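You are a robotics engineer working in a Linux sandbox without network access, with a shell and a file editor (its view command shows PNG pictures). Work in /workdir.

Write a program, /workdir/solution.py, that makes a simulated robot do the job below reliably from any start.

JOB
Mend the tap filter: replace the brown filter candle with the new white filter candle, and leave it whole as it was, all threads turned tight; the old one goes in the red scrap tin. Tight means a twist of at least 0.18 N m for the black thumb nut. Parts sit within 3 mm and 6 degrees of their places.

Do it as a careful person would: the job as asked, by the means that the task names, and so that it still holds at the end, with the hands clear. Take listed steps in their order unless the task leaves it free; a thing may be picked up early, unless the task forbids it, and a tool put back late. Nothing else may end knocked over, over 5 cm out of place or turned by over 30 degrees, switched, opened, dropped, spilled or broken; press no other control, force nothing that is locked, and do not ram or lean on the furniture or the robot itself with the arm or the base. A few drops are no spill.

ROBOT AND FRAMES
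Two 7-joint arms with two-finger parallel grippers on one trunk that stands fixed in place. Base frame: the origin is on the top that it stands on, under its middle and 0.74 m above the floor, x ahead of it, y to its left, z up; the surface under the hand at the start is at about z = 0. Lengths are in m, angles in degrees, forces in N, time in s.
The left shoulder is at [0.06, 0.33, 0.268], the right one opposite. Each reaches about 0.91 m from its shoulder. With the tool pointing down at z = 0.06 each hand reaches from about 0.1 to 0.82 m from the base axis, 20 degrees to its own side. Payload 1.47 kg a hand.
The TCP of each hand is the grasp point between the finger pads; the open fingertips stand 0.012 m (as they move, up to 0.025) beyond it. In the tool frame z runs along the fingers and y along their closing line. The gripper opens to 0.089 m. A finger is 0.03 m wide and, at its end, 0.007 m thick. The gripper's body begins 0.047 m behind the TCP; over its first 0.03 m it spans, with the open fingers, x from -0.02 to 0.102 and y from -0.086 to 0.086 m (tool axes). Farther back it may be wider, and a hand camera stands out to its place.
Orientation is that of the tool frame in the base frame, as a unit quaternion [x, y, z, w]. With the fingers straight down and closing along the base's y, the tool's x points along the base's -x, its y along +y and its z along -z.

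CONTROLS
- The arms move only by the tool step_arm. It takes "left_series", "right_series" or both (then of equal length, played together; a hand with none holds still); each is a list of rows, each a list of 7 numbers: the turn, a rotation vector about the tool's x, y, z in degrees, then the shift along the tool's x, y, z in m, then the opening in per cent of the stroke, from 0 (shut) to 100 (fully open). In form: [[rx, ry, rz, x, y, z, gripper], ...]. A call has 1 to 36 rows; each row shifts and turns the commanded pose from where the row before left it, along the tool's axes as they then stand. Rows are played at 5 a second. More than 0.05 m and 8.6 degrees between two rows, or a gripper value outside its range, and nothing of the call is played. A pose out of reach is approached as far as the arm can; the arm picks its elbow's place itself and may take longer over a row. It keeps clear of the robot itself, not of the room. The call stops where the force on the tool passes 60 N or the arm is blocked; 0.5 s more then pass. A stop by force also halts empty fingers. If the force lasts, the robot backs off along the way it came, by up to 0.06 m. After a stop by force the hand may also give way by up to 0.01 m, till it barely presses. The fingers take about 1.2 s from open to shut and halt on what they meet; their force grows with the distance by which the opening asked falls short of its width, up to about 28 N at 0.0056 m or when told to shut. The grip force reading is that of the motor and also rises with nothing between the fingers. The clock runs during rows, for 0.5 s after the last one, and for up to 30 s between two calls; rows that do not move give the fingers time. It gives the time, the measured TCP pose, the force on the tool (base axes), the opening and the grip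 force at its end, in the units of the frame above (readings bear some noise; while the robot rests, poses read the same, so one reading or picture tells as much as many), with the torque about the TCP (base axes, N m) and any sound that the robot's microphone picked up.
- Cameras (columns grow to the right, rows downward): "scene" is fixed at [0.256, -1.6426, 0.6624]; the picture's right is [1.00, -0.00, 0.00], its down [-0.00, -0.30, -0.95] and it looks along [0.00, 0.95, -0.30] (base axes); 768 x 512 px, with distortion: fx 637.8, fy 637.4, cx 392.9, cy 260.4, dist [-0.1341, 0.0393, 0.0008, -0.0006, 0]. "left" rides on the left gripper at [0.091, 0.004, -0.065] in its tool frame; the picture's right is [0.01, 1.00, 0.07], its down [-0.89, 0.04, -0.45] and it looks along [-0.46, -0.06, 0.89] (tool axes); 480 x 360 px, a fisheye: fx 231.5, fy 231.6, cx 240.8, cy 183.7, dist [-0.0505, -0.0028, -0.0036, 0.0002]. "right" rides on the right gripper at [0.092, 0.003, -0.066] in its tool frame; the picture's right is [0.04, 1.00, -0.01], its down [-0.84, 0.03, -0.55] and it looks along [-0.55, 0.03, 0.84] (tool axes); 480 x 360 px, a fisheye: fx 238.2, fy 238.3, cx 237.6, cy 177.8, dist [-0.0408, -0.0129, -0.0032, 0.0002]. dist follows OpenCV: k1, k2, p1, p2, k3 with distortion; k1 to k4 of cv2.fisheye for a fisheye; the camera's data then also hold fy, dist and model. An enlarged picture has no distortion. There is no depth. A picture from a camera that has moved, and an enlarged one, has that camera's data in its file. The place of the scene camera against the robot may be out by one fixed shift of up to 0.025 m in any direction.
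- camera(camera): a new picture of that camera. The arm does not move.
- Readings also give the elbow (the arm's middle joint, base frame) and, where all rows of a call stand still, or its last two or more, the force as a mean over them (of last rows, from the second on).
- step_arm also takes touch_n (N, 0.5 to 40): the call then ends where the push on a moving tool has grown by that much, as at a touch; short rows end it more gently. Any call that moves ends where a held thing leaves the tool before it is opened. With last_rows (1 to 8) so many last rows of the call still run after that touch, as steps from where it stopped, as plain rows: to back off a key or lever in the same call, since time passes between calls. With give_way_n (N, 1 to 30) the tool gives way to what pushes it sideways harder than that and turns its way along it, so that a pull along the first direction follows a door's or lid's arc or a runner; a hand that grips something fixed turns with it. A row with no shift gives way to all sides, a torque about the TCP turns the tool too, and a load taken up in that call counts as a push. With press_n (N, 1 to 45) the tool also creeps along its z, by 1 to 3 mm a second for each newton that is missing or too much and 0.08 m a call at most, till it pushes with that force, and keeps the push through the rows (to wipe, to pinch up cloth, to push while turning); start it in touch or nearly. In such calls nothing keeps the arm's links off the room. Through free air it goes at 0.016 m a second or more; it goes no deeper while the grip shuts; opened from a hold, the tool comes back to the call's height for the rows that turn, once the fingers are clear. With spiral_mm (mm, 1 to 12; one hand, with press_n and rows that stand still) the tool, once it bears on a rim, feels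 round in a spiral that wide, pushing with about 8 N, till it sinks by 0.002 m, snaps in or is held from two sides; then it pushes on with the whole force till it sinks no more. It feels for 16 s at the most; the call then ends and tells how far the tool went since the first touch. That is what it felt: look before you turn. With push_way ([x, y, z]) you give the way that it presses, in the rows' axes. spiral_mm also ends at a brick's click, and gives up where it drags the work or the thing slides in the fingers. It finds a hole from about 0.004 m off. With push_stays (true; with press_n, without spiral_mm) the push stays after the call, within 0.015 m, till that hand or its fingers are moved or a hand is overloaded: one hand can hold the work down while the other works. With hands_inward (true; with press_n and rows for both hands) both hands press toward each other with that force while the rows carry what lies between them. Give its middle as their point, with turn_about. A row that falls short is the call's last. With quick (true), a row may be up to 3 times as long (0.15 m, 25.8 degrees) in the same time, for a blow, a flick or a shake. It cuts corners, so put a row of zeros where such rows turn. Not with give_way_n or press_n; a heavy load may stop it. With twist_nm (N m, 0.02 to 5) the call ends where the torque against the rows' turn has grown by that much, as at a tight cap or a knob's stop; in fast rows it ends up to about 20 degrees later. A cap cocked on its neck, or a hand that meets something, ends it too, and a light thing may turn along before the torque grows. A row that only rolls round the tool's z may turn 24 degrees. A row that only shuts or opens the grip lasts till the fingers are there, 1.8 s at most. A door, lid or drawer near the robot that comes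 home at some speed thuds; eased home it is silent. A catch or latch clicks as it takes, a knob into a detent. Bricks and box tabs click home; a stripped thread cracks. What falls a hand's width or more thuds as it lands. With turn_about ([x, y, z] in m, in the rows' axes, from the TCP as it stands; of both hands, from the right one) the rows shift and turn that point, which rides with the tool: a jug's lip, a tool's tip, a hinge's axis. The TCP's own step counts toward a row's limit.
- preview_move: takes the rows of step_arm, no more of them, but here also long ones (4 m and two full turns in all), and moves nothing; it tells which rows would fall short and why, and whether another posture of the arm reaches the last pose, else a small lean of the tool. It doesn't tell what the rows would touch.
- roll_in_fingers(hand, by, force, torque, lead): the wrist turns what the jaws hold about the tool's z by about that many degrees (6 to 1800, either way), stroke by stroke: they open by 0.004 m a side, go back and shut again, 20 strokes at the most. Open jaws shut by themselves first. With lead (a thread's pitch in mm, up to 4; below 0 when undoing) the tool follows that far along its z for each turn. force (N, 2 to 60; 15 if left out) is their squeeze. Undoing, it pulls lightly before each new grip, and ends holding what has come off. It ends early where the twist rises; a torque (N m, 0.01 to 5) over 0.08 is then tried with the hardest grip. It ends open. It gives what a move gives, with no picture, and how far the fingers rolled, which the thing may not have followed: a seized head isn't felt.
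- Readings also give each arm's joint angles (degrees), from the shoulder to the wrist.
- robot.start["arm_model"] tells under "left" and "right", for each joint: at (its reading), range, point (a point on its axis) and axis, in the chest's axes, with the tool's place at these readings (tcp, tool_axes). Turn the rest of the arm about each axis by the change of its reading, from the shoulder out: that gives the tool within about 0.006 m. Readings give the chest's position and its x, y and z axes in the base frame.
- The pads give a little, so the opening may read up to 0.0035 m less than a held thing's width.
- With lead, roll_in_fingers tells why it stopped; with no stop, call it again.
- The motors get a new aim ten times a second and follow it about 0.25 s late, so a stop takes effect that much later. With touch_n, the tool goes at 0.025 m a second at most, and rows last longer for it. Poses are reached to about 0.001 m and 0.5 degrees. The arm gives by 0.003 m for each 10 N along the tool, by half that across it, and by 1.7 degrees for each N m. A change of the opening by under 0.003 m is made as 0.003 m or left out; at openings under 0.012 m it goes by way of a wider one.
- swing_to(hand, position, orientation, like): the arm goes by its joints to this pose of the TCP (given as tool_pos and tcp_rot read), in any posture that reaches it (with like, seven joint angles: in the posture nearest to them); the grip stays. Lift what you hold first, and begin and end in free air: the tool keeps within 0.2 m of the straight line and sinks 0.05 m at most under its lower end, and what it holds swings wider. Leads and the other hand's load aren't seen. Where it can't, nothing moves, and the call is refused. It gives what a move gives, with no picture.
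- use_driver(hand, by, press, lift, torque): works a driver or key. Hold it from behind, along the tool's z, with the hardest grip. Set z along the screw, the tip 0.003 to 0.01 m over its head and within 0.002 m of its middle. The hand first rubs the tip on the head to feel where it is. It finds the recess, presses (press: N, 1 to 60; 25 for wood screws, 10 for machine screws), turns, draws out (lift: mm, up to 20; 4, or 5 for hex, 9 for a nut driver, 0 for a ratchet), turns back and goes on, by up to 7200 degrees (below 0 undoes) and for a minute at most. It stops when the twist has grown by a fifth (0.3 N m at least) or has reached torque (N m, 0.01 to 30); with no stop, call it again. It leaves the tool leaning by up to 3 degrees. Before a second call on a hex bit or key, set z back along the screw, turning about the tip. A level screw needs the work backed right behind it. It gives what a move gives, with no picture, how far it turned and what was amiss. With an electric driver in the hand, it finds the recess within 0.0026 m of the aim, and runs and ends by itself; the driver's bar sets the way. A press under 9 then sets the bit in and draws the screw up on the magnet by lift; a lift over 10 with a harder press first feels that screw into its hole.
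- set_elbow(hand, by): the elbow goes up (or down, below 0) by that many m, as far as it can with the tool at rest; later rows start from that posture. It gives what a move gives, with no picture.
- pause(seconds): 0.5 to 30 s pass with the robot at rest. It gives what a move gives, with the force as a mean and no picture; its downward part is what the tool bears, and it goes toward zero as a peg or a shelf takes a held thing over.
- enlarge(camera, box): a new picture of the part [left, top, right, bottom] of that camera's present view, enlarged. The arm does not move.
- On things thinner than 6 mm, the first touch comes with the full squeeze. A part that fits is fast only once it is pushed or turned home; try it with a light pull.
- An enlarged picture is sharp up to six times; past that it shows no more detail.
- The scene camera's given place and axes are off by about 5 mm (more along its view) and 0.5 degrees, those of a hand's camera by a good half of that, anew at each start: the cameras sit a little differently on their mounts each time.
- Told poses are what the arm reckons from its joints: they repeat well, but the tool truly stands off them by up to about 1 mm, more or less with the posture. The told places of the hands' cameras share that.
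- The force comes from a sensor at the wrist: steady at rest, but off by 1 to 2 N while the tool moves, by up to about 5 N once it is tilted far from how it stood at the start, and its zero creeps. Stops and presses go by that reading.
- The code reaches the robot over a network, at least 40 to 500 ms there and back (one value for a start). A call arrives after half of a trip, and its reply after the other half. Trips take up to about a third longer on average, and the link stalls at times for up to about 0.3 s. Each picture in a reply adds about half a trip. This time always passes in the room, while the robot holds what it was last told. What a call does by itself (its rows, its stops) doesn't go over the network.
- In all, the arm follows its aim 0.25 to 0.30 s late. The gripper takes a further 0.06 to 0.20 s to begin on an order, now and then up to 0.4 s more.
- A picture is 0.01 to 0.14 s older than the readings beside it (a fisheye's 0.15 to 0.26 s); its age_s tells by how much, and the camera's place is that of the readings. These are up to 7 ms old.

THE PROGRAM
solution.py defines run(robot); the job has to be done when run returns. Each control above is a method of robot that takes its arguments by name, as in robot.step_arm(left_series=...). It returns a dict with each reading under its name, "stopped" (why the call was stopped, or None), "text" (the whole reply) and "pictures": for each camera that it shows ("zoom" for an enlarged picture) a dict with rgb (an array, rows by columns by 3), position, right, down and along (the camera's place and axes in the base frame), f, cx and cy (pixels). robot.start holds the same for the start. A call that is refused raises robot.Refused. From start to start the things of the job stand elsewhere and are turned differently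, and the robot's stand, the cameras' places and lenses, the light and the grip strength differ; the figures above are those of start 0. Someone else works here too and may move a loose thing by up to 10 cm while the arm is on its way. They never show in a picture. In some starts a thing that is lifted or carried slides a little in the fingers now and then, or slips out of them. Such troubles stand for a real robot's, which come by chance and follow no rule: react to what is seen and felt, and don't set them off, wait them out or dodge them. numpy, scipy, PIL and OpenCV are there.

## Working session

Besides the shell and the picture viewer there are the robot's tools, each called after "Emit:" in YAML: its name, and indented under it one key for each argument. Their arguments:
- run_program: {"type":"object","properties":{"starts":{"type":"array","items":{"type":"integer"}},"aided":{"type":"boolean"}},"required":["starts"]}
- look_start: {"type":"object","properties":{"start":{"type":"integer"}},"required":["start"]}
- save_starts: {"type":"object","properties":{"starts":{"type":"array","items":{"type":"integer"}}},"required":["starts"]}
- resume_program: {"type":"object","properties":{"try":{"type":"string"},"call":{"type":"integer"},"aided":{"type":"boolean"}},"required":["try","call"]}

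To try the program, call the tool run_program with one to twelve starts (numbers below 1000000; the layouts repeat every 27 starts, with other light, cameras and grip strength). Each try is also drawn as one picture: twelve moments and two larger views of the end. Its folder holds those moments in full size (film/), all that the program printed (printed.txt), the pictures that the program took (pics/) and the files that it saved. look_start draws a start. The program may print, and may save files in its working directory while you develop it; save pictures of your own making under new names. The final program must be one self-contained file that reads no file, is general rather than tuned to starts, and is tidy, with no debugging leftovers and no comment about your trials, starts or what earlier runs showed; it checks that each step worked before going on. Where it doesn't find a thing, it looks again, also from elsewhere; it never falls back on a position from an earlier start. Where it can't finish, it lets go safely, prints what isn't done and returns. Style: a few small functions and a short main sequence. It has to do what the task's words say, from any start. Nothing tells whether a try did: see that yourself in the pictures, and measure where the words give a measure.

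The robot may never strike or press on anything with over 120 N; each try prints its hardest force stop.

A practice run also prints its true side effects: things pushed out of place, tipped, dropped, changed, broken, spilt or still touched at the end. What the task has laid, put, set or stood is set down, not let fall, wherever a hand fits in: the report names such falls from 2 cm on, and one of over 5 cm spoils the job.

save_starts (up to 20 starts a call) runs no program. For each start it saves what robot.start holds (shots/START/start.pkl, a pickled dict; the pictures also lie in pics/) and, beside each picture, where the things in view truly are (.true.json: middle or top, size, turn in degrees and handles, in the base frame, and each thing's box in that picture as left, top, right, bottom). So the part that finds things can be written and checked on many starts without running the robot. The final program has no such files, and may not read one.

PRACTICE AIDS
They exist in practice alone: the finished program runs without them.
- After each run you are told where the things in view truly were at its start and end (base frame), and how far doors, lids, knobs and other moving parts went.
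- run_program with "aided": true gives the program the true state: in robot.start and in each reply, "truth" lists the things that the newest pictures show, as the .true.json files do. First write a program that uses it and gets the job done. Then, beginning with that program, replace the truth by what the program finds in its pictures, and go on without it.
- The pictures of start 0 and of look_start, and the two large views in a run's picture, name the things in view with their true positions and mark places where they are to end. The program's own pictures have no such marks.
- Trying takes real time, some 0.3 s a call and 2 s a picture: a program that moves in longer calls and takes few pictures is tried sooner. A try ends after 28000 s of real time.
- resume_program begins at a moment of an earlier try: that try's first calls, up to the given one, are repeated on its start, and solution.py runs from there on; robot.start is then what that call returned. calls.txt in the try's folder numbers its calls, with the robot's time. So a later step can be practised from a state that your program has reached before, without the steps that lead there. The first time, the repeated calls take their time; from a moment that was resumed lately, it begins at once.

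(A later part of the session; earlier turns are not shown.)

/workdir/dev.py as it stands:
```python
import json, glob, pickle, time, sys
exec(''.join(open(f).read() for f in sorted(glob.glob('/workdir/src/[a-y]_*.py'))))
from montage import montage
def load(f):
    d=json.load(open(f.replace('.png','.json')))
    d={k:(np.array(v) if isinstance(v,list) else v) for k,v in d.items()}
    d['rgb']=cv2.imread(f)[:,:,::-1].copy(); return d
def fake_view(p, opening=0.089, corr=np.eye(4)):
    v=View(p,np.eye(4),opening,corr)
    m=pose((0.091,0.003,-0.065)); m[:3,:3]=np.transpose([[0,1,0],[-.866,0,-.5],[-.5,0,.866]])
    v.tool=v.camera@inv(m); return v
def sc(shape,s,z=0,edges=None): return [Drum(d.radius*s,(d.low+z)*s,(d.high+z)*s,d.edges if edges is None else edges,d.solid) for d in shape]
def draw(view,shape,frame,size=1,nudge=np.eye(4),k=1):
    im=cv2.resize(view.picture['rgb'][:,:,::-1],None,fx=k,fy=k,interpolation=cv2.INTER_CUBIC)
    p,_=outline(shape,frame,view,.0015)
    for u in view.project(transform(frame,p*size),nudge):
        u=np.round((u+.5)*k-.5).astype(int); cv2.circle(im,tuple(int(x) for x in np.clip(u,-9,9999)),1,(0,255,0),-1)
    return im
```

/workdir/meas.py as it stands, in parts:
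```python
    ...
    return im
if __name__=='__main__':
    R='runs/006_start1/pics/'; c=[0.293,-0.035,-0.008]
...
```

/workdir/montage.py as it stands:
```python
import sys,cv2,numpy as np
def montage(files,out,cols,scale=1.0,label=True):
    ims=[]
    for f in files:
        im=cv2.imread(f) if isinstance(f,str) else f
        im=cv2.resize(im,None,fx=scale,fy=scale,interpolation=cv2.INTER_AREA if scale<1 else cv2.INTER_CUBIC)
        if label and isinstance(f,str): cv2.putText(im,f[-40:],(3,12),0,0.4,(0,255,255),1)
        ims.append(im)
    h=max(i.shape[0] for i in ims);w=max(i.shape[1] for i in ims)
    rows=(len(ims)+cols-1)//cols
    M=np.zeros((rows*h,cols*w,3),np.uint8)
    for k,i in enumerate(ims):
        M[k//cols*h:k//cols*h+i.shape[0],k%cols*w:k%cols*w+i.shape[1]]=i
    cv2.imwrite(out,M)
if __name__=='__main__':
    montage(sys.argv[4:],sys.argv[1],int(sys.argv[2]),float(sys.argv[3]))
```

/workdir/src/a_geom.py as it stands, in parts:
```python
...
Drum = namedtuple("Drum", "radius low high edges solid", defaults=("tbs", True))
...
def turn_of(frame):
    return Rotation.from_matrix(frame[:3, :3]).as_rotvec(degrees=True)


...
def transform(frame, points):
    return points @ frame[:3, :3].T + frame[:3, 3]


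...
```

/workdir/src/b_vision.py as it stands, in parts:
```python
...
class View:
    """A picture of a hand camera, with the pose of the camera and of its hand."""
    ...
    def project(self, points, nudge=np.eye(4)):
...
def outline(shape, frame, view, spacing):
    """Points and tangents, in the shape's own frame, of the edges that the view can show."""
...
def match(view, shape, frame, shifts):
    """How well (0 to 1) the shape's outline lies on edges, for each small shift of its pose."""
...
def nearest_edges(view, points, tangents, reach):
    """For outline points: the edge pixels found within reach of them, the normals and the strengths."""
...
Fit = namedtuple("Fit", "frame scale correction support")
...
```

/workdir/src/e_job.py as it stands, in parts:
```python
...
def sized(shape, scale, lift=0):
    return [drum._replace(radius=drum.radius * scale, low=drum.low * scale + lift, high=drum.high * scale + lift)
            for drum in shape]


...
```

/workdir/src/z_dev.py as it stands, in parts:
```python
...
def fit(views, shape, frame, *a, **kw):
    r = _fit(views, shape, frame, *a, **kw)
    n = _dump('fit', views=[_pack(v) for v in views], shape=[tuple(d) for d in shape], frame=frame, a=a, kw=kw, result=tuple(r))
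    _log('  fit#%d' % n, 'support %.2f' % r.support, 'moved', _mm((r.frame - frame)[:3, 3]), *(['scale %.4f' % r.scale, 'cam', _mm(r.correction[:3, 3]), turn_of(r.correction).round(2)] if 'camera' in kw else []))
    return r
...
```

```bash
cd /workdir && cat > lg.sh <<'E'
#!/bin/bash
# lg.sh dir from to : compact log between call numbers
awk -v a=$2 -v b=$3 '{ if (match($0,/^   c[0-9]+/)) c=substr($0,5,RLENGTH-4)+0; if (c>=a && c<=b) print }' runs/$1/log.txt | grep -v 'search#' | sed -E "s/ j \[[^]]*\]//; s/ step_//; s/\('([a-z])[a-z_]*', ([0-9.]+)\)/\1\2/g; s/, / /g; s/STOP row ([0-9]+) \([a-z]+ hand\):/STOP\1/; s/the force on the tool changed.*/touch/; s/^ +//" | cut -c1-${4:-170}
E
chmod +x lg.sh; ./lg.sh 008_start1 176 225; echo ...; grep -E '^( =|#|!!|  T)' runs/008_start1/log.txt | awk '/# park/{f=1} f' | cut -c1-170
```

```text
c176 t328 r 1 [0.3052 -0.0452 0.1721] h83 l0.1 F [-0.2 0.1 0.2] Tz -0.01 w 0.0244 
c177 t332 r 13 [0.3052 -0.0455 0.173] h24 l0.2 F [-0.1 0.3 0.0] Tz -0.01 w 0.0244 
c178 t333 r 5 t4 [0.3056 -0.0451 0.1775] h24 l0.2 F [-0.1 -0.1 0.0] Tz -0.01 w 0.0244 
# unsteady left c178 t333
c179 t335 l 3 [0.2847 0.0362 0.0965] h-167 l40.2 F [-0.3 -0.1 0.3] Tz 0.03 w 0.0 
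c180 t339 l 16 [0.3413 0.3227 0.3683] h-132 l0.3 F [-0.2 0.1 -0.1] Tz -0.01 w 0.0 
c181 t340 l swing 0 [0.1995 0.5732 0.3687] h-120 l0.1 F [-0.1 0.1 0.0] Tz -0.01 w 0.0 
c182 t342 r 4 [0.3051 -0.046 0.2118] h24 l0.2 F [-0.4 0.2 -0.1] Tz 0.0 w 0.0244 
# park right c182 t342
c183 t345 r 13 [0.3045 0.0896 0.0674] h-60 l0.3 F [-0.3 0.0 0.0] Tz 0.0 w 0.0244 
T black thumb nut [0.306 -0.045 0.154] -> [0.304 0.09 0.049] yaw 54.0 tilt 0
fit#24 support 0.37 moved [0.7 -1.2 0.1]
fit#25 support 0.35 moved [-0.0 -0.0 0.8]
= check_hold right thumb nut hold [-1.4 -0.0 28.2] axis [-1.8 -0. ] err [1.1 -1.8 -2.1] tilt 1.9 true 0
c187 t348 r 1 [0.3038 0.0919 0.0668] h-60 l1.7 F [-0.1 -0.2 -0.1] Tz 0.0 w 0.0244 
c188 t351 r 8 t4 [0.3045 0.0912 0.0299] h-60 l1.6 F [-0.3 -0.1 -0.1] Tz 0.0 w 0.0244 
c189 t353 r 10 t4 [0.3046 0.0917 0.0183] h-60 l1.6 F [-0.1 -0.2 0.8] Tz -0.01 w 0.0244 STOP9 touch
= lower right -3.9
c190 t354 r 1 [0.3046 0.0917 0.0183] h-60 l1.6 F [-0.1 -0.3 0.2] Tz 0.0 w 0.044 
c191 t356 r 2 [0.3043 0.0916 0.058] h-60 l1.6 F [-0.2 -0.3 -0.1] Tz -0.01 w 0.044 
## take_off lid c191 t356
= choose_hand lid 0.06 right lean 0
c192 t359 r 10 [0.3048 -0.0451 0.2027] h-75 l0.2 F [-0.1 0.0 0.3] Tz 0.0 w 0.0492 
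T black thumb nut [0.304 0.09 0.049] -> [0.305 0.092 0.0] yaw 54.0 tilt 0
fit#27 support 0.76 moved [-0.2 -0.2 0.0]
= locate_filter right err [-0.8 -0.9 2.1] scale 0.946 true 0.958
= locate right lid err [0.2 0.1 0.4] tilt 0.0 true 0
c196 t362 r 1 [0.3049 -0.0448 0.2029] h-75 l0.0 F [-0.1 0.1 0.3] Tz 0.0 w 0.0492 
c197 t365 r 10 t4 [0.3044 -0.0456 0.1566] h-75 l0.2 F [0.0 -0.2 0.3] Tz 0.0 w 0.0492 
c198 t366 r 1 [0.3047 -0.0455 0.1565] h-75 l0.0 F [-0.2 -0.3 0.4] Tz 0.0 w 0.0292 
c199 t368 r 5 [0.3048 -0.0452 0.2133] h-75 l0.0 F [-0.2 -0.1 -1.2] Tz 0.0 w 0.0292 
# park right c199 t368
c200 t371 r 11 [0.1698 -0.0609 0.0796] h-135 l0.4 F [-0.2 0.1 -0.9] Tz 0.0 w 0.0292 
T blue filter lid [0.305 -0.046 0.127] -> [0.17 -0.061 0.05] yaw -162.0 tilt 0
fit#29 support 0.66 moved [-0.2 -0.1 -0.6]
fit#30 support 0.72 moved [-0.6 -0.4 -0.3]
= check_hold right lid hold [-0.7 -0.1 42.1] axis [-0.8 -0.1] err [-0.9 -0.7 -1.7] tilt 0.7 true 0
c204 t374 r 1 [0.1701 -0.0593 0.0788] h-135 l0.8 F [-0.3 -0.2 -1.4] Tz 0.0 w 0.0292 
c205 t375 r 8 t4 [0.1704 -0.0592 0.0565] h-135 l0.9 F [-0.2 -0.2 0.1] Tz 0.0 w 0.0192 STOP6 the held thing left the tool; the commanded pose is now the
!! SETBACK the lid left the fingers
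T blue filter lid [0.17 -0.061 0.05] -> [0.171 -0.058 0.003] yaw -169.0 tilt 0
c208 t379 r 1 [0.1704 -0.0591 0.0564] h-135 l0.8 F [-0.3 -0.1 0.1] Tz 0.0 w 0.08 
c209 t381 r 6 [0.1707 -0.0596 0.2704] h-135 l0.6 F [-0.7 0.0 -0.1] Tz 0.0 w 0.08 
!! ASTRAY {'name': 'blue filter lid' 'centre': [0.171 -0.058 0.003] 'size': [0.055 0.053 0.023] 'yaw': -169.0 'tilt': 0 'foot_top_z': [-0.008 0.015]}
## take_off lid c212 t385
= choose_hand lid 0.24 right lean 0
c213 t388 r 10 [0.1709 -0.0583 0.06] h-135 l0.4 F [-0.1 -0.2 0.0] Tz 0.0 w 0.0492 
fit#32 support 0.64 moved [0.8 -0.4 -0.2]
= locate right lid err [0.8 -0.4 0.1] tilt 0.0 true 0
c217 t391 r 1 [0.172 -0.0583 0.0597] h-135 l0.1 F [-0.2 -0.3 0.0] Tz 0.0 w 0.0492 
c218 t393 r 6 t4 [0.1719 -0.058 0.0313] h-135 l0.1 F [-0.1 -0.1 0.1] Tz 0.01 w 0.0492 
c219 t395 r 1 [0.1718 -0.0582 0.0313] h-135 l0.1 F [-0.1 -0.1 0.1] Tz 0.01 w 0.0284 
c220 t396 r 4 [0.1719 -0.0587 0.0665] h-135 l0.1 F [-0.2 0.0 -1.4] Tz 0.0 w 0.0284 
# park right c220 t396
c221 t398 r 3 [0.1701 -0.0601 0.0795] h-135 l0.1 F [-0.4 -0.1 -1.2] Tz -0.01 w 0.0284 
T blue filter lid [0.171 -0.058 0.003] -> [0.17 -0.06 0.051] yaw -169.0 tilt 0
fit#34 support 0.73 moved [-0.7 -0.7 -0.8]
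fit#35 support 0.73 moved [0.0 0.0 0.2]
= check_hold right lid hold [-1.0 0.0 40.7] axis [-0.6 -0. ] err [-0.7 -0.9 -1.1] tilt 0.6 true 0
c225 t401 r 1 [0.1709 -0.0591 0.0789] h-135 l0.6 F [-0.3 -0.2 -1.2] Tz 0.0 w 0.0284 
...
# park right c182 t342
  T black thumb nut [0.306, -0.045, 0.154] -> [0.304, 0.09, 0.049] yaw 54.0 tilt 0
 = check_hold right thumb nut hold [-1.4, -0.0, 28.2] axis [-1.8 -0. ] err [1.1, -1.8, -2.1] tilt 1.9 true 0
 = lower right -3.9
## take_off lid c191 t356
 = choose_hand lid 0.06 right lean 0
  T black thumb nut [0.304, 0.09, 0.049] -> [0.305, 0.092, 0.0] yaw 54.0 tilt 0
 = locate_filter right err [-0.8, -0.9, 2.1] scale 0.946 true 0.958
 = locate right lid err [0.2, 0.1, 0.4] tilt 0.0 true 0
# park right c199 t368
  T blue filter lid [0.305, -0.046, 0.127] -> [0.17, -0.061, 0.05] yaw -162.0 tilt 0
 = check_hold right lid hold [-0.7, -0.1, 42.1] axis [-0.8 -0.1] err [-0.9, -0.7, -1.7] tilt 0.7 true 0
!! SETBACK the lid left the fingers
  T blue filter lid [0.17, -0.061, 0.05] -> [0.171, -0.058, 0.003] yaw -169.0 tilt 0
!! ASTRAY {'name': 'blue filter lid', 'centre': [0.171, -0.058, 0.003], 'size': [0.055, 0.053, 0.023], 'yaw': -169.0, 'tilt': 0, 'foot_top_z': [-0.008, 0.015]}
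## take_off lid c212 t385
 = choose_hand lid 0.24 right lean 0
 = locate right lid err [0.8, -0.4, 0.1] tilt 0.0 true 0
# park right c220 t396
  T blue filter lid [0.171, -0.058, 0.003] -> [0.17, -0.06, 0.051] yaw -169.0 tilt 0
 = check_hold right lid hold [-1.0, 0.0, 40.7] axis [-0.6 -0. ] err [-0.7, -0.9, -1.1] tilt 0.6 true 0
 = lower right -3.3
## take_off clear tube c229 t408
 = choose_hand clear tube 0.00 right lean 0
  T blue filter lid [0.17, -0.06, 0.051] -> [0.171, -0.059, 0.003] yaw -169.0 tilt 0
 = locate_filter right err [-0.1, -0.6, 2.1] scale 0.946 true 0.958
 = locate right clear tube err [-0.1, -0.6, 1.4] tilt 0.0 true 0
# park right c237 t422
  T clear filter tube [0.306, -0.045, 0.071] -> [0.19, 0.029, 0.082] yaw -69.0 tilt 0
 = check_hold right clear tube hold [-1.1, 0.0, 103.5] axis [0.8 0.1] err [0.0, -0.2, 0.5] tilt 1.0 true 0
 = lower right -1.3
## scrap brown candle c246 t434
 = choose_hand brown candle 0.05 right lean 0
  T clear filter tube [0.19, 0.029, 0.082] -> [0.19, 0.031, 0.042] yaw -69.0 tilt 0
 = locate_filter right err [0.1, -1.0, 2.1] scale 0.946 true 0.958
 = locate right brown candle err [0.1, 0.0, 1.1] tilt 0.0 true 0
# put_in_tin right c254 t448
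  T brown filter candle [0.306, -0.046, 0.071] -> [0.306, -0.264, 0.102] yaw -127.0 tilt 0
 = check_hold right brown candle hold [0.8, 0.1, 91.6] axis [-0.4  0. ] err [-0.5, -0.2, 0.2] tilt 0.2 true 0
 = lower right -1.4
## put_back white candle c263 t462
 = choose_hand white candle 0.01 right lean 0
  T brown filter candle [0.306, -0.264, 0.102] -> [0.307, -0.263, 0.04] yaw -127.0 tilt 0
 = locate right white candle err [0.5, 1.5, 4.0] tilt 0.0 true 0
# put_on_rod right c271 t475
  T white filter candle [0.295, 0.269, 0.045] -> [0.305, -0.047, 0.233] yaw 160.0 tilt 0
 = check_hold right white candle hold [-1.7, -0.4, 92.5] axis [0.2 0.2] err [0.9, 0.1, 0.3] tilt 0.5 true 0
 = locate_filter right err [-0.5, -0.8, 2.1] scale 0.946 true 0.958
 = lower right 0.2
## put_back clear tube c284 t496
 = choose_hand clear tube 0.00 right lean 0
  T white filter candle [0.305, -0.047, 0.233] -> [0.306, -0.045, 0.071] yaw 159.0 tilt 0
 = locate right clear tube err [134.6, -114.3, 1.1] tilt 0.0 true 0
!! SETBACK the clear tube is not where it was
!! ASTRAY {'name': 'clear filter tube', 'centre': [0.19, 0.031, 0.042], 'size': [0.053, 0.051, 0.099], 'yaw': -69.0, 'tilt': 0, 'foot_top_z': [-0.008, 0.091]}
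## put_back clear tube c301 t514
 = choose_hand clear tube 0.00 right lean 0
 = locate right clear tube err [0.2, -0.8, -0.9] tilt 0.0 true 0
# put_on_rod right c309 t526
  T clear filter tube [0.19, 0.031, 0.042] -> [0.306, -0.045, 0.242] yaw -84.0 tilt 0
 = check_hold right clear tube hold [0.6, 0.2, 96.8] axis [ 0.2 -0. ] err [-0.4, 0.2, -0.1] tilt 0.1 true 0
 = locate_filter right err [0.4, -0.9, 2.1] scale 0.946 true 0.958
 = lower right -0.4
## put_back lid c322 t546
 = choose_hand lid 0.22 right lean 0
  T clear filter tube [0.306, -0.045, 0.242] -> [0.306, -0.045, 0.071] yaw -84.0 tilt 0
!! SETBACK the lid is not where it was
!! ASTRAY {'name': 'blue filter lid', 'centre': [0.171, -0.059, 0.003], 'size': [0.055, 0.053, 0.023], 'yaw': -169.0, 'tilt': 0, 'foot_top_z': [-0.008, 0.015]}
## put_back lid c334 t560
 = choose_hand lid 0.25 right lean 0
 = locate right lid err [0.8, 0.5, 0.2] tilt 0.0 true 0
# put_on_rod right c342 t573
  T blue filter lid [0.171, -0.059, 0.003] -> [0.306, -0.046, 0.203] yaw -169.0 tilt 0
 = check_hold right lid hold [-0.8, -0.0, 41.0] axis [-0.5 -0.1] err [-0.5, -0.3, -1.2] tilt 0.5 true 0
 = locate_filter right err [0.0, -0.5, 2.1] scale 0.946 true 0.958
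 = lower right -1.3
## put_back thumb nut c355 t590
 = choose_hand thumb nut 0.21 right lean 0
  T blue filter lid [0.306, -0.046, 0.203] -> [0.306, -0.045, 0.127] yaw -170.0 tilt 0
 = locate right thumb nut err [0.5, -0.0, 1.9] tilt 0.0 true 0
# put_on_rod right c363 t601
  T black thumb nut [0.305, 0.092, 0.0] -> [0.306, -0.045, 0.198] yaw 25.0 tilt 0
 = check_hold right thumb nut hold [0.0, -0.1, 28.4] axis [-0.2 -0. ] err [0.3, -0.1, 1.8] tilt 0.3 true 0
 = locate_filter right err [0.1, -0.2, 2.1] scale 0.946 true 0.958
 = lower right 0.7
## tighten c376 t616
  T black thumb nut [0.306, -0.045, 0.198] -> [0.305, -0.045, 0.154] yaw 25.0 tilt 0
 = locate_filter right err [1.1, -0.4, 2.1] scale 0.946 true 0.958
 = locate right thumb nut err [1.1, -0.4, -7.4] tilt 0.0 true 0
# steady left right c380 t618
 = locate_filter right err [1.0, -0.3, 2.1] scale 0.946 true 0.958
# unsteady left c447 t744
```

```bash
cd /workdir && awk '/## put_back clear tube c284/{f=1} /# put_on_rod right c309/{f=0} f' runs/008_start1/log.txt | cut -c1-150; awk '/## put_back lid c322/{f=1} /# put_on_rod right c342/{f=0} f' runs/008_start1/log.txt | cut -c1-150; ./lg.sh 008_start1 385 452 130
```

```text
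## put_back clear tube c284 t496
 = choose_hand clear tube 0.00 right lean 0
   c285 t499 r step_ 8 [0.1897, 0.03, 0.1367] h-90 l0.3 F [-0.3, -0.4, 0.1] Tz 0.0 w 0.0728 j [40, -10, 30, 143, 7, 46, -25] 
  T white filter candle [0.305, -0.047, 0.233] -> [0.306, -0.045, 0.071] yaw 159.0 tilt 0
  search#53 1 score 0.35 [187.0, 28.5, -5.9]
  fit#54 support 0.28 moved [-0.2, -0.0, 0.0]
  search#55 81 score 0.68 [325.0, -84.0, -5.9]
  fit#56 support 0.47 moved [-0.4, 0.7, -0.0]
 = locate right clear tube err [134.6, -114.3, 1.1] tilt 0.0 true 0
   c290 t504 r step_ 10 [0.3241, -0.0837, 0.1366] h-105 l0.3 F [-0.1, -0.1, -0.1] Tz -0.01 w 0.0728 j [28, -14, 14, 147, 5, 46, -36] 
  search#57 1 score 0.28 [330.6, -84.8, -5.9]
  fit#58 support 0.22 moved [1.7, -0.8, 0.0]
  search#59 81 score 0.46 [293.1, -56.3, -5.9]
  fit#60 support 0.19 moved [-0.3, -1.2, -0.0]
!! SETBACK the clear tube is not where it was
   c297 t509 r step_ 1 [0.3244, -0.0836, 0.1366] h-105 l0.2 F [-0.2, -0.2, 0.1] Tz 0.0 w 0.0796 j [28, -14, 14, 147, 5, 46, -36] 
   c298 t510 r step_ 4 [0.324, -0.0836, 0.2701] h-105 l0.1 F [-0.2, -0.2, 0.4] Tz 0.0 w 0.0796 j [28, -23, 12, 132, 5, 70, -37] 
!! ASTRAY {'name': 'clear filter tube', 'centre': [0.19, 0.031, 0.042], 'size': [0.053, 0.051, 0.099], 'yaw': -69.0, 'tilt': 0, 'foot_top_z': [-0.008,
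## put_back clear tube c301 t514
 = choose_hand clear tube 0.00 right lean 0
   c302 t518 r step_ 10 [0.1894, 0.031, 0.1347] h-75 l0.2 F [-0.1, -0.2, 0.3] Tz 0.01 w 0.0728 j [42, -10, 28, 143, 7, 46, -40] 
  search#61 1 score 0.34 [190.0, 31.0, -8.0]
  fit#62 support 0.62 moved [0.2, -0.8, 0.2]
 = locate right clear tube err [0.2, -0.8, -0.9] tilt 0.0 true 0
   c306 t520 r step_ 1 [0.1905, 0.03, 0.1349] h-75 l0.3 F [-0.1, -0.4, 0.2] Tz 0.01 w 0.0728 j [42, -10, 28, 143, 7, 46, -40] 
   c307 t523 r step_ 9 ('touch_n', 4) [0.1909, 0.0301, 0.0898] h-75 l0.2 F [-0.1, -0.2, 0.1] Tz 0.01 w 0.0728 j [41, -3, 29, 145, 2, 37, -36] 
   c308 t525 r step_ 1 [0.1907, 0.03, 0.0899] h-75 l0.2 F [-0.5, -0.1, 0.2] Tz 0.01 w 0.0524 j [41, -3, 29, 145, 2, 37, -36] 
   c309 t526 r step_ 4 [0.1898, 0.03, 0.1258] h-75 l0.2 F [-0.1, -0.3, -1.6] Tz 0.0 w 0.0524 j [42, -8, 28, 144, 6, 44, -39] 
## put_back lid c322 t546
 = choose_hand lid 0.22 right lean 0
   c323 t549 r step_ 10 [0.1694, -0.06, 0.0611] h-45 l0.3 F [-0.3, -0.2, 0.3] Tz 0.0 w 0.0488 j [50, -16, 20, 164, 11, 31, -75] 
  T clear filter tube [0.306, -0.045, 0.242] -> [0.306, -0.045, 0.071] yaw -84.0 tilt 0
  search#68 1 score 0.81 [170.0, -58.5, -5.9]
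  fit#69 support 0.37 moved [0.4, 0.1, -0.0]
  search#70 81 score 0.81 [170.0, -58.5, -5.9]
  fit#71 support 0.39 moved [0.4, 0.1, -0.0]
!! SETBACK the lid is not where it was
   c330 t555 r step_ 1 [0.1694, -0.0598, 0.0614] h-45 l0.3 F [-0.1, -0.2, 0.1] Tz 0.0 w 0.0796 j [50, -16, 20, 164, 11, 31, -75] 
   c331 t557 r step_ 6 [0.1696, -0.06, 0.2699] h-45 l0.4 F [-0.7, -0.4, 0.0] Tz 0.0 w 0.0796 j [51, -38, 13, 142, 9, 75, -76] 
!! ASTRAY {'name': 'blue filter lid', 'centre': [0.171, -0.059, 0.003], 'size': [0.055, 0.053, 0.023], 'yaw': -169.0, 'tilt': 0, 'foot_top_z': [-0.008
## put_back lid c334 t560
 = choose_hand lid 0.25 right lean 0
   c335 t565 r step_ 14 [0.1713, -0.0588, 0.0603] h-135 l0.4 F [-0.3, -0.1, 0.1] Tz -0.01 w 0.0488 j [30, -18, 43, 163, 23, 32, 7] 
  search#72 1 score 0.76 [171.0, -59.0, -8.0]
  fit#73 support 0.64 moved [0.8, 0.5, -0.1]
 = locate right lid err [0.8, 0.5, 0.2] tilt 0.0 true 0
   c339 t568 r step_ 1 [0.1717, -0.058, 0.0604] h-135 l0.3 F [-0.2, -0.2, 0.2] Tz 0.0 w 0.0488 j [30, -18, 43, 163, 23, 32, 7] 
   c340 t570 r step_ 6 ('touch_n', 4) [0.1717, -0.0586, 0.032] h-135 l0.2 F [-0.1, -0.1, 0.4] Tz 0.0 w 0.0488 j [26, -10, 46, 164, 19, 24, 9] 
   c341 t571 r step_ 1 [0.1717, -0.0587, 0.032] h-135 l0.2 F [-0.1, -0.4, 1.0] Tz 0.01 w 0.0284 j [26, -10, 46, 164, 19, 24, 9] 
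   c342 t573 r step_ 4 [0.172, -0.0587, 0.0668] h-135 l0.2 F [-0.1, -0.4, -1.3] Tz 0.0 w 0.0284 j [29, -20, 44, 163, 25, 34, 4] 
c386 t628 l 1 [0.2936 0.0102 0.0585] h-167 l40.3 F [0.0 0.2 0.4] Tz 0.01 w 0.0 
c387 t630 l 9 t4 [0.2936 0.0109 0.0435] h-167 l40.1 F [-0.4 0.4 1.3] Tz 0.04 w 0.0 STOP8 touch
c388 t632 l 6 p20 [0.2935 0.0108 0.0434] h-167 l40.8 F [-5.8 5.3 19.3] Tz 0.05 w 0.0 
c389 t633 r 1 [0.3056 -0.0455 0.2015] h-135 l0.2 F [-0.1 -0.2 0.3] Tz 0.0 w 0.0444 
c390 t635 r 6 t4 [0.3059 -0.0455 0.1753] h-135 l0.3 F [-0.6 -0.4 0.2] Tz 0.01 w 0.0444 
c391 t636 r 1 [0.3058 -0.0456 0.1752] h-135 l0.3 F [-0.7 -0.4 0.3] Tz 0.01 w 0.0324 
c392 t638 r 6 [0.3057 -0.0456 0.1754] h7 l0.3 F [0.0 -0.4 0.2] Tz 0.01 w 0.0324 
c393 t639 r 1 [0.3058 -0.0455 0.175] h7 l0.3 F [-0.4 1.7 0.1] Tz 0.0 w 0.0248 
c394 t643 r 13 t0.12 [0.3058 -0.0449 0.1743] h67 l0.3 F [-1.8 2.7 0.3] Tz 0.01 w 0.0248 
c395 t644 r 1 [0.3059 -0.0453 0.1742] h67 l0.4 F [-0.4 -0.4 0.3] Tz 0.0 w 0.032 
c396 t647 r 13 [0.3052 -0.046 0.1736] h-2 l0.3 F [-0.2 -0.3 0.1] Tz 0.0 w 0.032 
c397 t649 r 1 [0.3052 -0.0458 0.1738] h-2 l0.3 F [0.0 0.7 0.1] Tz 0.0 w 0.0248 
c398 t652 r 13 t0.12 [0.3052 -0.0455 0.1728] h58 l0.0 F [0.2 -0.2 0.2] Tz -0.01 w 0.0248 
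c399 t654 r 1 [0.3052 -0.0455 0.1728] h58 l0.0 F [-0.4 -0.3 0.2] Tz 0.0 w 0.032 
c400 t658 r 13 [0.3052 -0.046 0.1724] h-3 l0.1 F [-0.5 -0.3 0.2] Tz 0.0 w 0.032 
c401 t659 r 1 [0.3064 -0.0456 0.1727] h-3 l0.0 F [-0.5 -1.1 0.6] Tz 0.02 w 0.024 
c402 t662 r 13 t0.12 [0.3061 -0.045 0.1717] h57 l0.3 F [1.0 1.8 0.4] Tz -0.01 w 0.024 
c403 t664 r 1 [0.3056 -0.0459 0.1717] h57 l0.3 F [-0.6 -0.2 0.1] Tz 0.0 w 0.032 
c404 t667 r 13 [0.3056 -0.0455 0.1712] h-2 l0.0 F [-0.5 -0.4 0.1] Tz 0.0 w 0.032 
c405 t669 r 1 [0.3057 -0.0456 0.1713] h-2 l0.0 F [-0.3 -0.8 0.2] Tz 0.01 w 0.0248 
c406 t672 r 13 t0.12 [0.3055 -0.0453 0.17] h58 l0.0 F [0.1 -0.4 0.3] Tz 0.02 w 0.0248 
c407 t673 r 1 [0.3055 -0.0453 0.17] h58 l0.0 F [-0.3 -0.4 0.3] Tz 0.0 w 0.0316 
c408 t677 r 13 [0.3053 -0.0457 0.17] h-2 l0.1 F [-0.4 -0.4 0.2] Tz -0.01 w 0.0316 
c409 t678 r 1 [0.3054 -0.0455 0.1701] h-2 l0.1 F [-0.3 1.1 0.2] Tz 0.0 w 0.0248 
c410 t682 r 13 t0.12 [0.3055 -0.0456 0.1693] h58 l0.2 F [-0.9 -0.9 3.5] Tz 0.03 w 0.0248 
c411 t683 r 1 [0.3058 -0.0455 0.1684] h58 l0.2 F [-0.6 -0.3 0.2] Tz 0.0 w 0.0316 
c412 t686 r 13 [0.3053 -0.0452 0.169] h-2 l0.3 F [-0.7 -0.4 0.3] Tz 0.0 w 0.0316 
c413 t688 r 1 [0.306 -0.0458 0.169] h-2 l0.3 F [-0.3 1.5 0.2] Tz 0.0 w 0.0236 
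c414 t692 r 13 t0.12 [0.3058 -0.0456 0.168] h58 l0.3 F [-1.5 -2.3 5.1] Tz 0.02 w 0.0236 
c415 t693 r 1 [0.3056 -0.0454 0.1674] h58 l0.3 F [-0.5 -0.3 0.3] Tz 0.0 w 0.032 
c416 t696 r 13 [0.3056 -0.0451 0.167] h-1 l0.2 F [-0.4 -0.2 0.3] Tz 0.0 w 0.032 
c417 t698 r 1 [0.3057 -0.0454 0.1675] h-1 l0.2 F [-0.5 -1.5 0.5] Tz 0.01 w 0.0248 
c418 t705 r 31 t0.12 [0.3056 -0.0458 0.1664] h59 l0.2 F [-1.4 1.1 0.1] Tz 0.02 w 0.0248 
c419 t706 r 1 [0.3058 -0.0457 0.1678] h59 l0.1 F [-0.3 -0.4 0.3] Tz 0.0 w 0.0316 
c420 t709 r 13 [0.3055 -0.0454 0.1676] h-1 l0.2 F [-0.4 -0.2 0.1] Tz 0.0 w 0.0316 
c421 t711 r 1 [0.3056 -0.0458 0.1676] h-1 l0.2 F [-0.4 -2.3 0.9] Tz 0.0 w 0.0248 
c422 t714 r 31 t0.12 [0.3057 -0.0457 0.1672] h-135 l0.1 F [-0.7 0.5 0.2] Tz -0.03 w 0.0248 STOP16 the torque grew by the amount as
c423 t716 r 1 [0.3057 -0.0457 0.1672] h-135 l0.1 F [-0.4 -0.1 0.2] Tz 0.01 w 0.0316 
c424 t717 r 3 [0.3055 -0.0458 0.1672] h-76 l0.2 F [-0.4 -0.3 0.0] Tz 0.0 w 0.0316 
c425 t718 r 1 [0.3056 -0.0457 0.1673] h-76 l0.2 F [-0.5 -0.5 0.4] Tz 0.0 w 0.0248 
c426 t720 r 2 [0.3056 -0.0457 0.1673] h-79 l0.2 F [-0.4 -0.8 1.5] Tz 0.16 w 0.0248 
c427 t721 r 2 [0.3056 -0.0457 0.1673] h-82 l0.2 F [0.5 0.0 0.3] Tz 0.12 w 0.0248 
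c428 t722 r 2 [0.3056 -0.0457 0.1673] h-85 l0.4 F [-1.2 -0.9 1.7] Tz 0.24 w 0.0248 
c429 t723 r 2 [0.3056 -0.0457 0.1673] h-88 l0.3 F [-0.2 -0.1 0.3] Tz 0.26 w 0.0248 
c430 t724 r 2 [0.3057 -0.0457 0.1673] h-91 l0.3 F [1.4 0.5 0.2] Tz 0.22 w 0.0248 
c431 t725 r 2 [0.3057 -0.0457 0.1672] h-94 l0.3 F [1.3 0.1 0.1] Tz 0.27 w 0.0248 
c432 t726 r 2 [0.3057 -0.0456 0.1672] h-97 l0.3 F [0.6 0.2 0.3] Tz 0.31 w 0.0248 
c433 t728 r 2 [0.3058 -0.0454 0.1672] h-100 l0.3 F [-0.5 -0.4 0.5] Tz 0.25 w 0.0244 
c434 t729 r 2 [0.3058 -0.0454 0.1672] h-103 l0.3 F [-0.4 -0.4 0.1] Tz 0.24 w 0.024 
c435 t730 r 2 [0.3059 -0.0452 0.1672] h-106 l0.3 F [-0.5 -0.9 0.5] Tz 0.39 w 0.024 
c436 t731 r 2 [0.3059 -0.0452 0.1672] h-109 l0.2 F [0.3 -0.4 0.2] Tz 0.4 w 0.024 
c437 t732 r 2 [0.306 -0.0452 0.1672] h-112 l0.1 F [0.3 -0.6 0.3] Tz 0.43 w 0.024 
c438 t733 r 2 [0.306 -0.0453 0.1672] h-115 l0.1 F [0.6 -0.1 0.4] Tz 0.37 w 0.024 
c439 t734 r 2 [0.306 -0.0453 0.1672] h-118 l0.1 F [-0.3 -0.1 0.1] Tz 0.48 w 0.0236 
c440 t736 r 2 [0.306 -0.0455 0.1672] h-121 l0.1 F [0.7 0.4 0.4] Tz 0.48 w 0.0236 
c441 t737 r 2 [0.3061 -0.0455 0.1672] h-124 l0.1 F [0.6 -0.3 0.3] Tz 0.5 w 0.0236 
c442 t738 r 2 [0.3062 -0.0454 0.1672] h-127 l0.1 F [0.7 -0.7 0.3] Tz 0.56 w 0.0236 
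c443 t739 r 2 [0.3061 -0.0456 0.1672] h-130 l0.2 F [2.0 1.1 0.0] Tz 0.51 w 0.0236 
c444 t740 r 2 [0.3062 -0.0457 0.1672] h-133 l0.3 F [0.2 -1.2 0.8] Tz 0.42 w 0.0236 
c445 t741 r 2 [0.3062 -0.0457 0.1672] h-136 l0.3 F [0.2 -0.6 0.4] Tz 0.43 w 0.024 
c446 t742 r 1 [0.3062 -0.0457 0.1672] h-137 l0.3 F [-0.3 -0.3 0.5] Tz 0.01 w 0.0452 
c447 t744 r 2 [0.3053 -0.046 0.2177] h-137 l0.1 F [-0.4 -0.3 0.3] Tz 0.0 w 0.0452 
# unsteady left c447 t744
c448 t745 l 3 [0.2876 0.0357 0.0961] h-167 l40.1 F [-0.3 0.1 0.0] Tz 0.03 w 0.0 
c449 t749 l 16 [0.3413 0.3239 0.3679] h-132 l0.1 F [-0.9 0.3 -0.3] Tz -0.02 w 0.0 
c450 t752 l swing 0 [0.201 0.572 0.3683] h-120 l0.1 F [-0.4 0.3 -0.4] Tz -0.02 w 0.0 
c451 t754 r 8 [0.242 -0.1174 0.3674] h-137 l0.1 F [-0.4 0.0 0.0] Tz 0.01 w 0.0452 
c452 t757 r swing 0 [0.201 -0.5722 0.3679] h-240 l0.2 F [-0.4 -0.3 0.0] Tz 0.01 w 0.0452 
END real 1767 s cpu 18
```

```bash
cd /workdir && cat >> dev.py <<'E'
def records(run):
    out=[]
    with open(f'/workdir/runs/{run}/data.pkl','rb') as f:
        while True:
            try: out.append(pickle.load(f))
            except EOFError: return out
def unpack(v):
    p=dict(v['picture']); p['rgb']=cv2.imdecode(p['rgb'],1)
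    w=View(p,v['tool'],v['opening'],np.eye(4)); w.told=w.camera; w.camera=v['camera']; return w
def mm(v): return (np.array(v)*1000).round(1)
E
cat > t3.py <<'E'
from dev import *
for s in range(0,27,3):
    t={x['name']:x for f in glob.glob(f'shots/{s}/pics/*.true.json') for x in (lambda d: d if isinstance(d,list) else d['things'])(json.load(open(f)))}
    print(s,[t[n]['size'] for n in ('blue filter foot','clear filter tube','white filter candle') if n in t])
ims=[]
for run in ('008_start1','008_start7'):
    r=[r for r in records(run) if r['kind']=='fit' and 'camera' in r['kw']][0]
    views=[unpack(v) for v in r['views']]; shape=[Drum(*d) for d in r['shape']]; f=Fit(*r['result'])
    ims.append(np.hstack([draw(v,shape,f.frame,f.scale,f.correction) for v in views[:3]]))
cv2.imwrite('v/a.png',np.vstack(ims))
E
python3 t3.py; grep -E 'measure|scale' runs/008_start*/log.txt | cut -c11-170
```

```text
0 [[0.183, 0.129, 0.179], [0.058, 0.055, 0.108], [0.037, 0.035, 0.095]]
3 [[0.176, 0.124, 0.172], [0.056, 0.053, 0.103], [0.036, 0.034, 0.091]]
6 [[0.171, 0.121, 0.167], [0.054, 0.052, 0.101], [0.035, 0.033, 0.089]]
9 [[0.171, 0.121, 0.167], [0.054, 0.052, 0.101], [0.035, 0.033, 0.089]]
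12 [[0.169, 0.119, 0.165], [0.054, 0.051, 0.099], [0.034, 0.033, 0.088]]
15 [[0.175, 0.123, 0.171], [0.056, 0.053, 0.103], [0.035, 0.034, 0.091]]
18 [[0.174, 0.123, 0.17], [0.055, 0.053, 0.102], [0.035, 0.034, 0.09]]
21 [[0.169, 0.12, 0.166], [0.054, 0.051, 0.1], [0.034, 0.033, 0.088]]
24 [[0.177, 0.125, 0.173], [0.056, 0.054, 0.104], [0.036, 0.034, 0.092]]
tart0/log.txt: = survey err [-1.0, 3.0, 0.0] scale 1.000 true 1.040 err [-1.0, -3.0, -6.5] tilt 0.0 true 0 [ 0.3743341  -0.31625551  0.        ] [0.405, -0.312,
tart0/log.txt:## measure left c17 t31
tart0/log.txt:  fit#7 support 0.76 moved [0.5, 1.3, -1.1] scale 1.0447 cam [-0.3, -1.2, -2.1] [-0.27  0.16 -0.07]
tart0/log.txt: = measure left err [-0.5, -0.2, -1.1] scale 1.045 true 1.040
tart0/log.txt:## measure right c35 t66
tart0/log.txt:    bench.measure(worker, .003)
tart0/log.txt:  File "solution.py", line 636, in measure
tart1/log.txt: = survey err [-3.0, -1.0, 8.0] scale 1.000 true 0.958 err [4.0, -8.0, 6.5] tilt 0.0 true 0 [ 0.30606863 -0.26406085  0.        ] [0.308, -0.267, 
tart1/log.txt:## measure left c17 t30
tart1/log.txt:  fit#7 support 0.80 moved [-0.9, 3.8, -5.5] scale 0.9465 cam [2.2, -0.1, 0.5] [-0.02  0.2   0.16]
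tart1/log.txt: = measure left err [0.6, -0.2, 2.5] scale 0.946 true 0.958
tart1/log.txt:## measure right c35 t62
tart1/log.txt:  fit#12 support 0.78 moved [-0.2, 0.3, -0.4] scale 0.9993 cam [-0.1, -0.7, 1.1] [-0.21 -0.24  0.21]
tart1/log.txt: = measure right err [0.4, 0.1, 2.1] scale 0.946 true 0.958
tart1/log.txt: = locate_filter right err [0.3, 0.1, 2.1] scale 0.946 true 0.958
tart1/log.txt: = locate_filter right err [0.4, 0.2, 2.1] scale 0.946 true 0.958
tart1/log.txt: = locate_filter right err [0.4, -0.8, 2.1] scale 0.946 true 0.958
tart1/log.txt: = locate_filter right err [0.4, -0.8, 2.1] scale 0.946 true 0.958
tart1/log.txt: = locate_filter right err [0.4, -0.7, 2.1] scale 0.946 true 0.958
tart1/log.txt: = locate_filter right err [-0.8, -0.9, 2.1] scale 0.946 true 0.958
tart1/log.txt: = locate_filter right err [-0.1, -0.6, 2.1] scale 0.946 true 0.958
tart1/log.txt: = locate_filter right err [0.1, -1.0, 2.1] scale 0.946 true 0.958
tart1/log.txt: = locate_filter right err [-0.5, -0.8, 2.1] scale 0.946 true 0.958
tart1/log.txt: = locate_filter right err [0.4, -0.9, 2.1] scale 0.946 true 0.958
tart1/log.txt: = locate_filter right err [0.0, -0.5, 2.1] scale 0.946 true 0.958
tart1/log.txt: = locate_filter right err [0.1, -0.2, 2.1] scale 0.946 true 0.958
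tart1/log.txt: = locate_filter right err [1.1, -0.4, 2.1] scale 0.946 true 0.958
tart1/log.txt: = locate_filter right err [1.0, -0.3, 2.1] scale 0.946 true 0.958
tart7/log.txt: = survey err [-1.0, -3.0, 9.0] scale 1.000 true 1.034 err [1.0, -1.0, 2.5] tilt 0.0 true 0 [0.77985668 0.01786782 0.        ] [0.786, 0.022, -0.0
tart7/log.txt:## measure right c17 t33
tart7/log.txt:  fit#7 support 0.74 moved [-2.3, -0.2, -5.5] scale 1.0214 cam [2.6, -1.4, 1.6] [ 0.08 -0.25  0.18]
tart7/log.txt: = measure right err [-0.3, -0.2, 3.5] scale 1.021 true 1.034
tart7/log.txt:## measure left c33 t61
tart7/log.txt:    bench.measure(worker, .003)
tart7/log.txt:  File "solution.py", line 636, in measure
```

View /workdir/v/a.png

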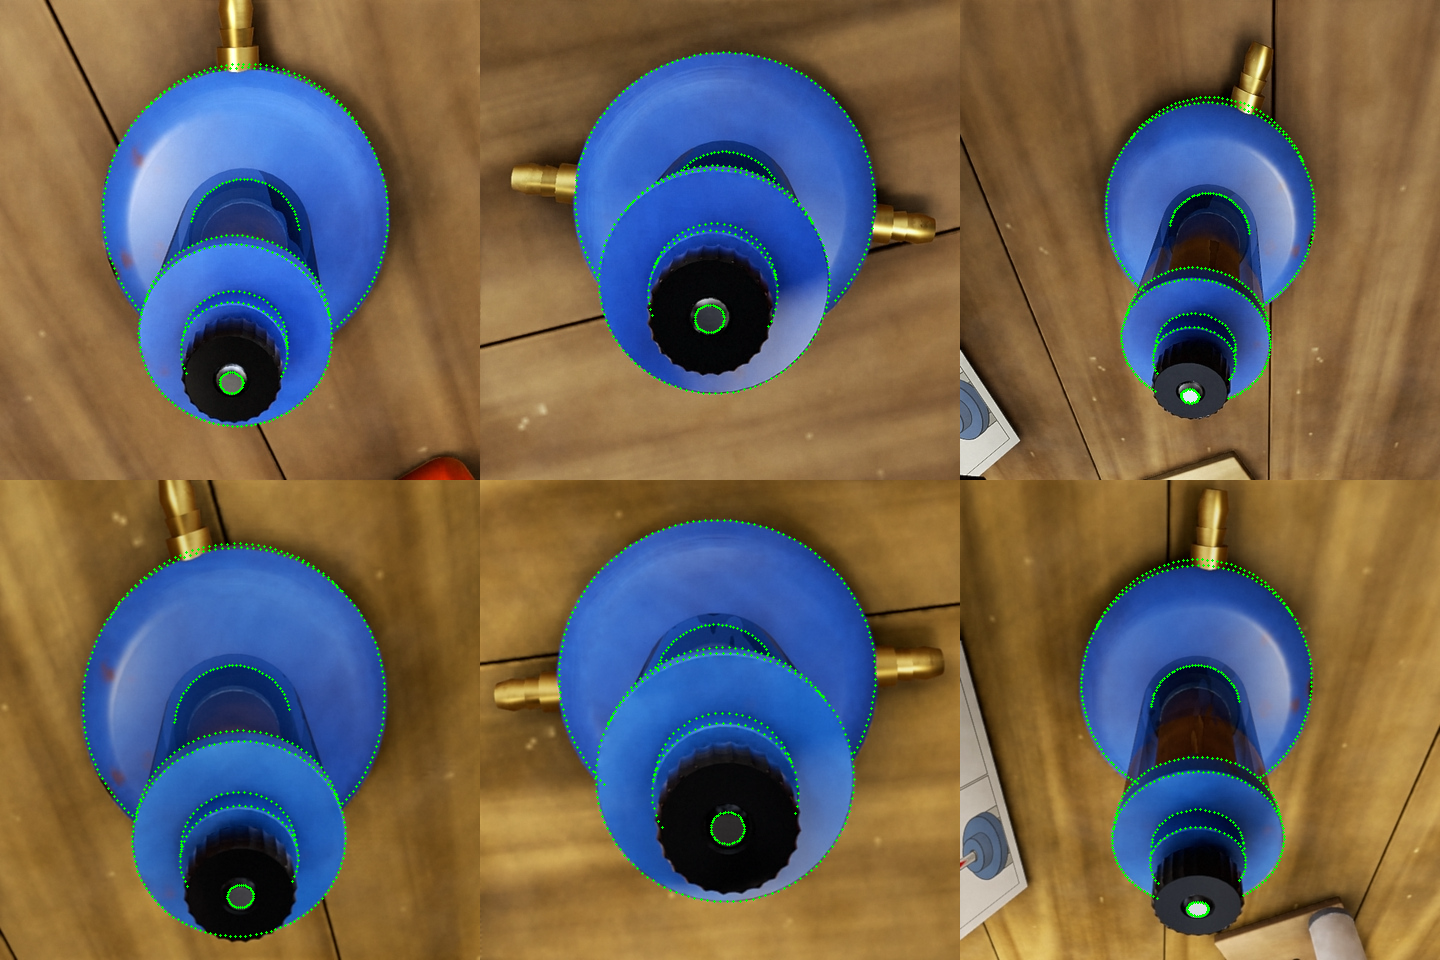

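```bash
cd /workdir && cat > t3.py <<'E'
from dev import *
for run,k in (('008_start0',0),('008_start1',0),('008_start1',1),('008_start7',0)):
    r=[r for r in records(run) if r['kind']=='fit' and 'camera' in r['kw']][k]
    views=[unpack(v) for v in r['views']]; shape=[Drum(*d) for d in r['shape']]; f=Fit(*r['result'])
    t=r['truth']['blue filter foot']; z=t['foot_top_z'][0]; s=sum(t['size'])/.472; s0=shape[0].radius/.062
    print(run,k,'true s %.3f'%s)
    fr=f.frame.copy(); fr[2,3]=z; sh=sized(shape,s/s0)
    for dz in (.005,.0003):
        g=fit(views,sh,fr,[.005,.005,dz],scale=.03,camera=(.003,.3),reach=.003)
        print('  dz',dz,'z err',mm(g.frame[2,3]-z),'scale %.4f'%g.scale,'sup %.2f'%g.support,mm(g.correction[:3,3]),turn_of(g.correction).round(2))
    for i,d in enumerate(sh):
        for e in d.edges:
            one=[x._replace(edges=e if j==i else '') for j,x in enumerate(sized(sh,g.scale))]
            out=[]
            for v in views:
                try: p,tg=outline(one,g.frame,v,.0015)
                except ValueError: continue
                if len(p)<6: out.append('    -    '); continue
                ap=v.camera@inv(v.camera@g.correction)@g.frame
                P=transform(ap,p); px,n,st=nearest_edges(v,P,tg@ap[:3,:3].T,.001)
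                rad=p*(1,1,0)/norm(p[:,:2],axis=1,keepdims=True)
                rate=((v.project(P+rad@ap[:3,:3].T*1e-3)-v.project(P))*n).sum(1)
                m=((px-v.project(P))*n).sum(1)/rate
                out.append('%+.2f/%4.1f'%(np.median(m),np.median(st)))
            if e!='s': print('     r%.1f z%.1f'%(d.radius/s*1e3,(d.high if e=='t' else d.low)/s*1e3),*out)
E
python3 t3.py
```

```text
008_start0 0 true s 1.040
  dz 0.005 z err -1.7 scale 1.0072 sup 0.77 [-0.3 -1.3 -2.3] [-0.26  0.15 -0.06]
  dz 0.0003 z err -0.0 scale 1.0000 sup 0.76 [-0.3 -0.9 -1.7] [-0.26  0.16 -0.09]
     r62.0 z18.0 +0.32/28.7 +0.32/30.6 +0.52/25.6 +0.52/25.9
     r62.0 z1.5 -0.52/19.7     -     -0.17/ 9.5 -0.38/16.9
     r23.2 z31.0 +0.05/ 7.2 +0.02/ 5.1 +0.25/10.5 +0.22/ 7.9
     r3.1 z172.0 +0.13/42.1 +0.02/17.2 +0.08/37.3 +0.00/20.3
     r23.0 z129.0     -         -         -         -    
     r29.0 z143.5 -0.10/21.5 -0.05/21.9 +0.10/23.7 +0.15/27.2
     r29.0 z134.5 -0.10/13.8 -0.20/ 8.4 -0.10/18.2 -0.10/20.7
     r15.5 z152.8 +0.05/12.0 -0.05/10.4 +0.10/ 7.6 +0.00/ 6.8
     r15.5 z143.5 +0.11/ 4.2 +0.05/ 3.8 +0.23/10.2 +0.14/ 6.1
     r5.2 z152.8     -         -         -         -    
008_start1 0 true s 0.958
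  dz 0.005 z err 1.8 scale 0.9909 sup 0.79 [ 2.2 -0.3  0.3] [-0.03  0.19  0.17]
  dz 0.0003 z err 0.0 scale 0.9984 sup 0.79 [ 2.4 -0.6 -0.4] [-0.03  0.17  0.2 ]
     r62.0 z18.0 +0.20/37.3 +0.50/37.4 +0.40/28.7 +0.36/31.0
     r62.0 z1.5 -0.54/29.3     -     -0.26/11.4 -0.31/27.2
     r23.2 z31.0 -0.05/11.3 +0.10/ 8.0 +0.09/11.7 +0.06/ 8.5
     r3.1 z172.0 +0.05/28.8 +0.32/17.5 +0.15/35.2 +0.05/39.4
     r23.0 z129.0     -         -         -         -    
     r29.0 z143.5 -0.13/36.9 +0.00/23.9 +0.16/28.3 +0.05/32.1
     r29.0 z134.5 -0.10/12.9 -0.15/18.8 -0.12/20.3 -0.05/19.5
     r15.5 z152.8 +0.10/12.1 +0.00/ 9.0 +0.10/ 9.9 +0.05/ 9.6
     r15.5 z143.5 +0.00/ 8.9 -0.10/ 3.8 +0.10/ 9.5 +0.05/11.1
     r5.2 z152.8     -         -         -         -    
008_start1 1 true s 0.958
  dz 0.005 z err 2.4 scale 0.9864 sup 0.78 [-0.2 -0.6  1.1] [-0.23 -0.23  0.21]
  dz 0.0003 z err 0.1 scale 0.9949 sup 0.77 [-0.2 -1.2  0.4] [-0.26 -0.23  0.27]
     r62.0 z18.0 +0.32/28.9 +0.29/33.0 +0.57/27.5 +0.57/26.0
     r62.0 z1.5 -0.21/26.0     -     -0.22/18.5 -0.59/22.2
     r23.2 z31.0 +0.04/ 6.3 -0.10/ 7.2 -0.16/13.0 +0.03/10.6
     r3.1 z172.0 +0.15/36.1 +0.02/20.7 +0.17/28.6 +0.15/28.4
     r23.0 z129.0     -         -         -         -    
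     r29.0 z143.5 -0.05/30.6 +0.05/15.7 +0.00/24.6 +0.00/20.5
     r29.0 z134.5 -0.09/ 9.2 -0.05/ 8.9 -0.05/23.3 -0.10/16.1
     r15.5 z152.8 +0.10/ 7.1 +0.00/ 8.5 +0.14/ 9.4 -0.10/ 9.1
     r15.5 z143.5 +0.10/ 7.7 -0.05/ 7.3 +0.05/ 4.5 +0.00/ 5.3
     r5.2 z152.8     -         -         -         -    
008_start7 0 true s 1.034
  dz 0.005 z err 1.1 scale 0.9969 sup 0.75 [ 2.7 -2.   0.9] [ 0.06 -0.3   0.25]
  dz 0.0003 z err 0.0 scale 1.0016 sup 0.76 [ 2.8 -2.2  0.5] [ 0.06 -0.33  0.28]
     r62.0 z18.0 +0.31/34.8 +0.55/36.6 +0.59/26.3 +0.42/30.1
     r62.0 z1.5 -0.54/28.3     -     -0.22/ 8.6 -0.35/25.4
     r23.2 z31.0 +0.00/ 6.9 +0.10/ 4.8 +0.00/ 9.4 +0.05/ 6.9
     r3.1 z172.0 +0.07/19.6 +0.07/17.1 +0.08/31.0 +0.18/40.3
     r23.0 z129.0     -         -         -         -    
     r29.0 z143.5 -0.05/33.2 +0.00/24.9 +0.24/25.8 +0.24/24.1
     r29.0 z134.5 -0.23/12.2 -0.17/ 9.9 -0.15/19.2 +0.00/18.5
     r15.5 z152.8 +0.05/11.3 +0.00/10.9 +0.00/ 7.8 +0.11/ 8.8
     r15.5 z143.5 +0.00/ 5.7 -0.05/ 4.0 +0.06/ 7.1 +0.05/11.6
     r5.2 z152.8     -         -         -         -    
```

```bash
cd /workdir && cat > t4.py <<'E'
from dev import *
def show(run,ns,out='v/a.png',cols=3,size=480,raw=False):
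    R={r['n']:r for r in records(run)}; ims=[]
    for n in ns:
        r=R[abs(n)]; v=unpack(r['views'][0]); shape=[Drum(*d) for d in r['shape']]
        fr=r['result'][1] if r['kind']=='search' else r['result'][0]
        im=draw(v,shape,fr) if n>0 else v.picture['rgb'][:,:,::-1].copy()
        c=np.zeros((480,480,3),np.uint8); c[:im.shape[0],:im.shape[1]]=im[:480,:480]; cv2.putText(c,str(n),(5,20),0,.7,(0,255,255),2); ims.append(cv2.resize(c,(size,size),interpolation=cv2.INTER_AREA))
    while len(ims)%cols: ims.append(ims[0]*0)
    cv2.imwrite(out,np.vstack([np.hstack(ims[i:i+cols]) for i in range(0,len(ims),cols)]))
if __name__=='__main__': show(sys.argv[1],[int(a) for a in sys.argv[4:]],cols=int(sys.argv[2]),size=int(sys.argv[3]))
E
python3 t4.py 008_start1 3 440 -61 61 62 -24 24 -26
```

```text
(no output)
```

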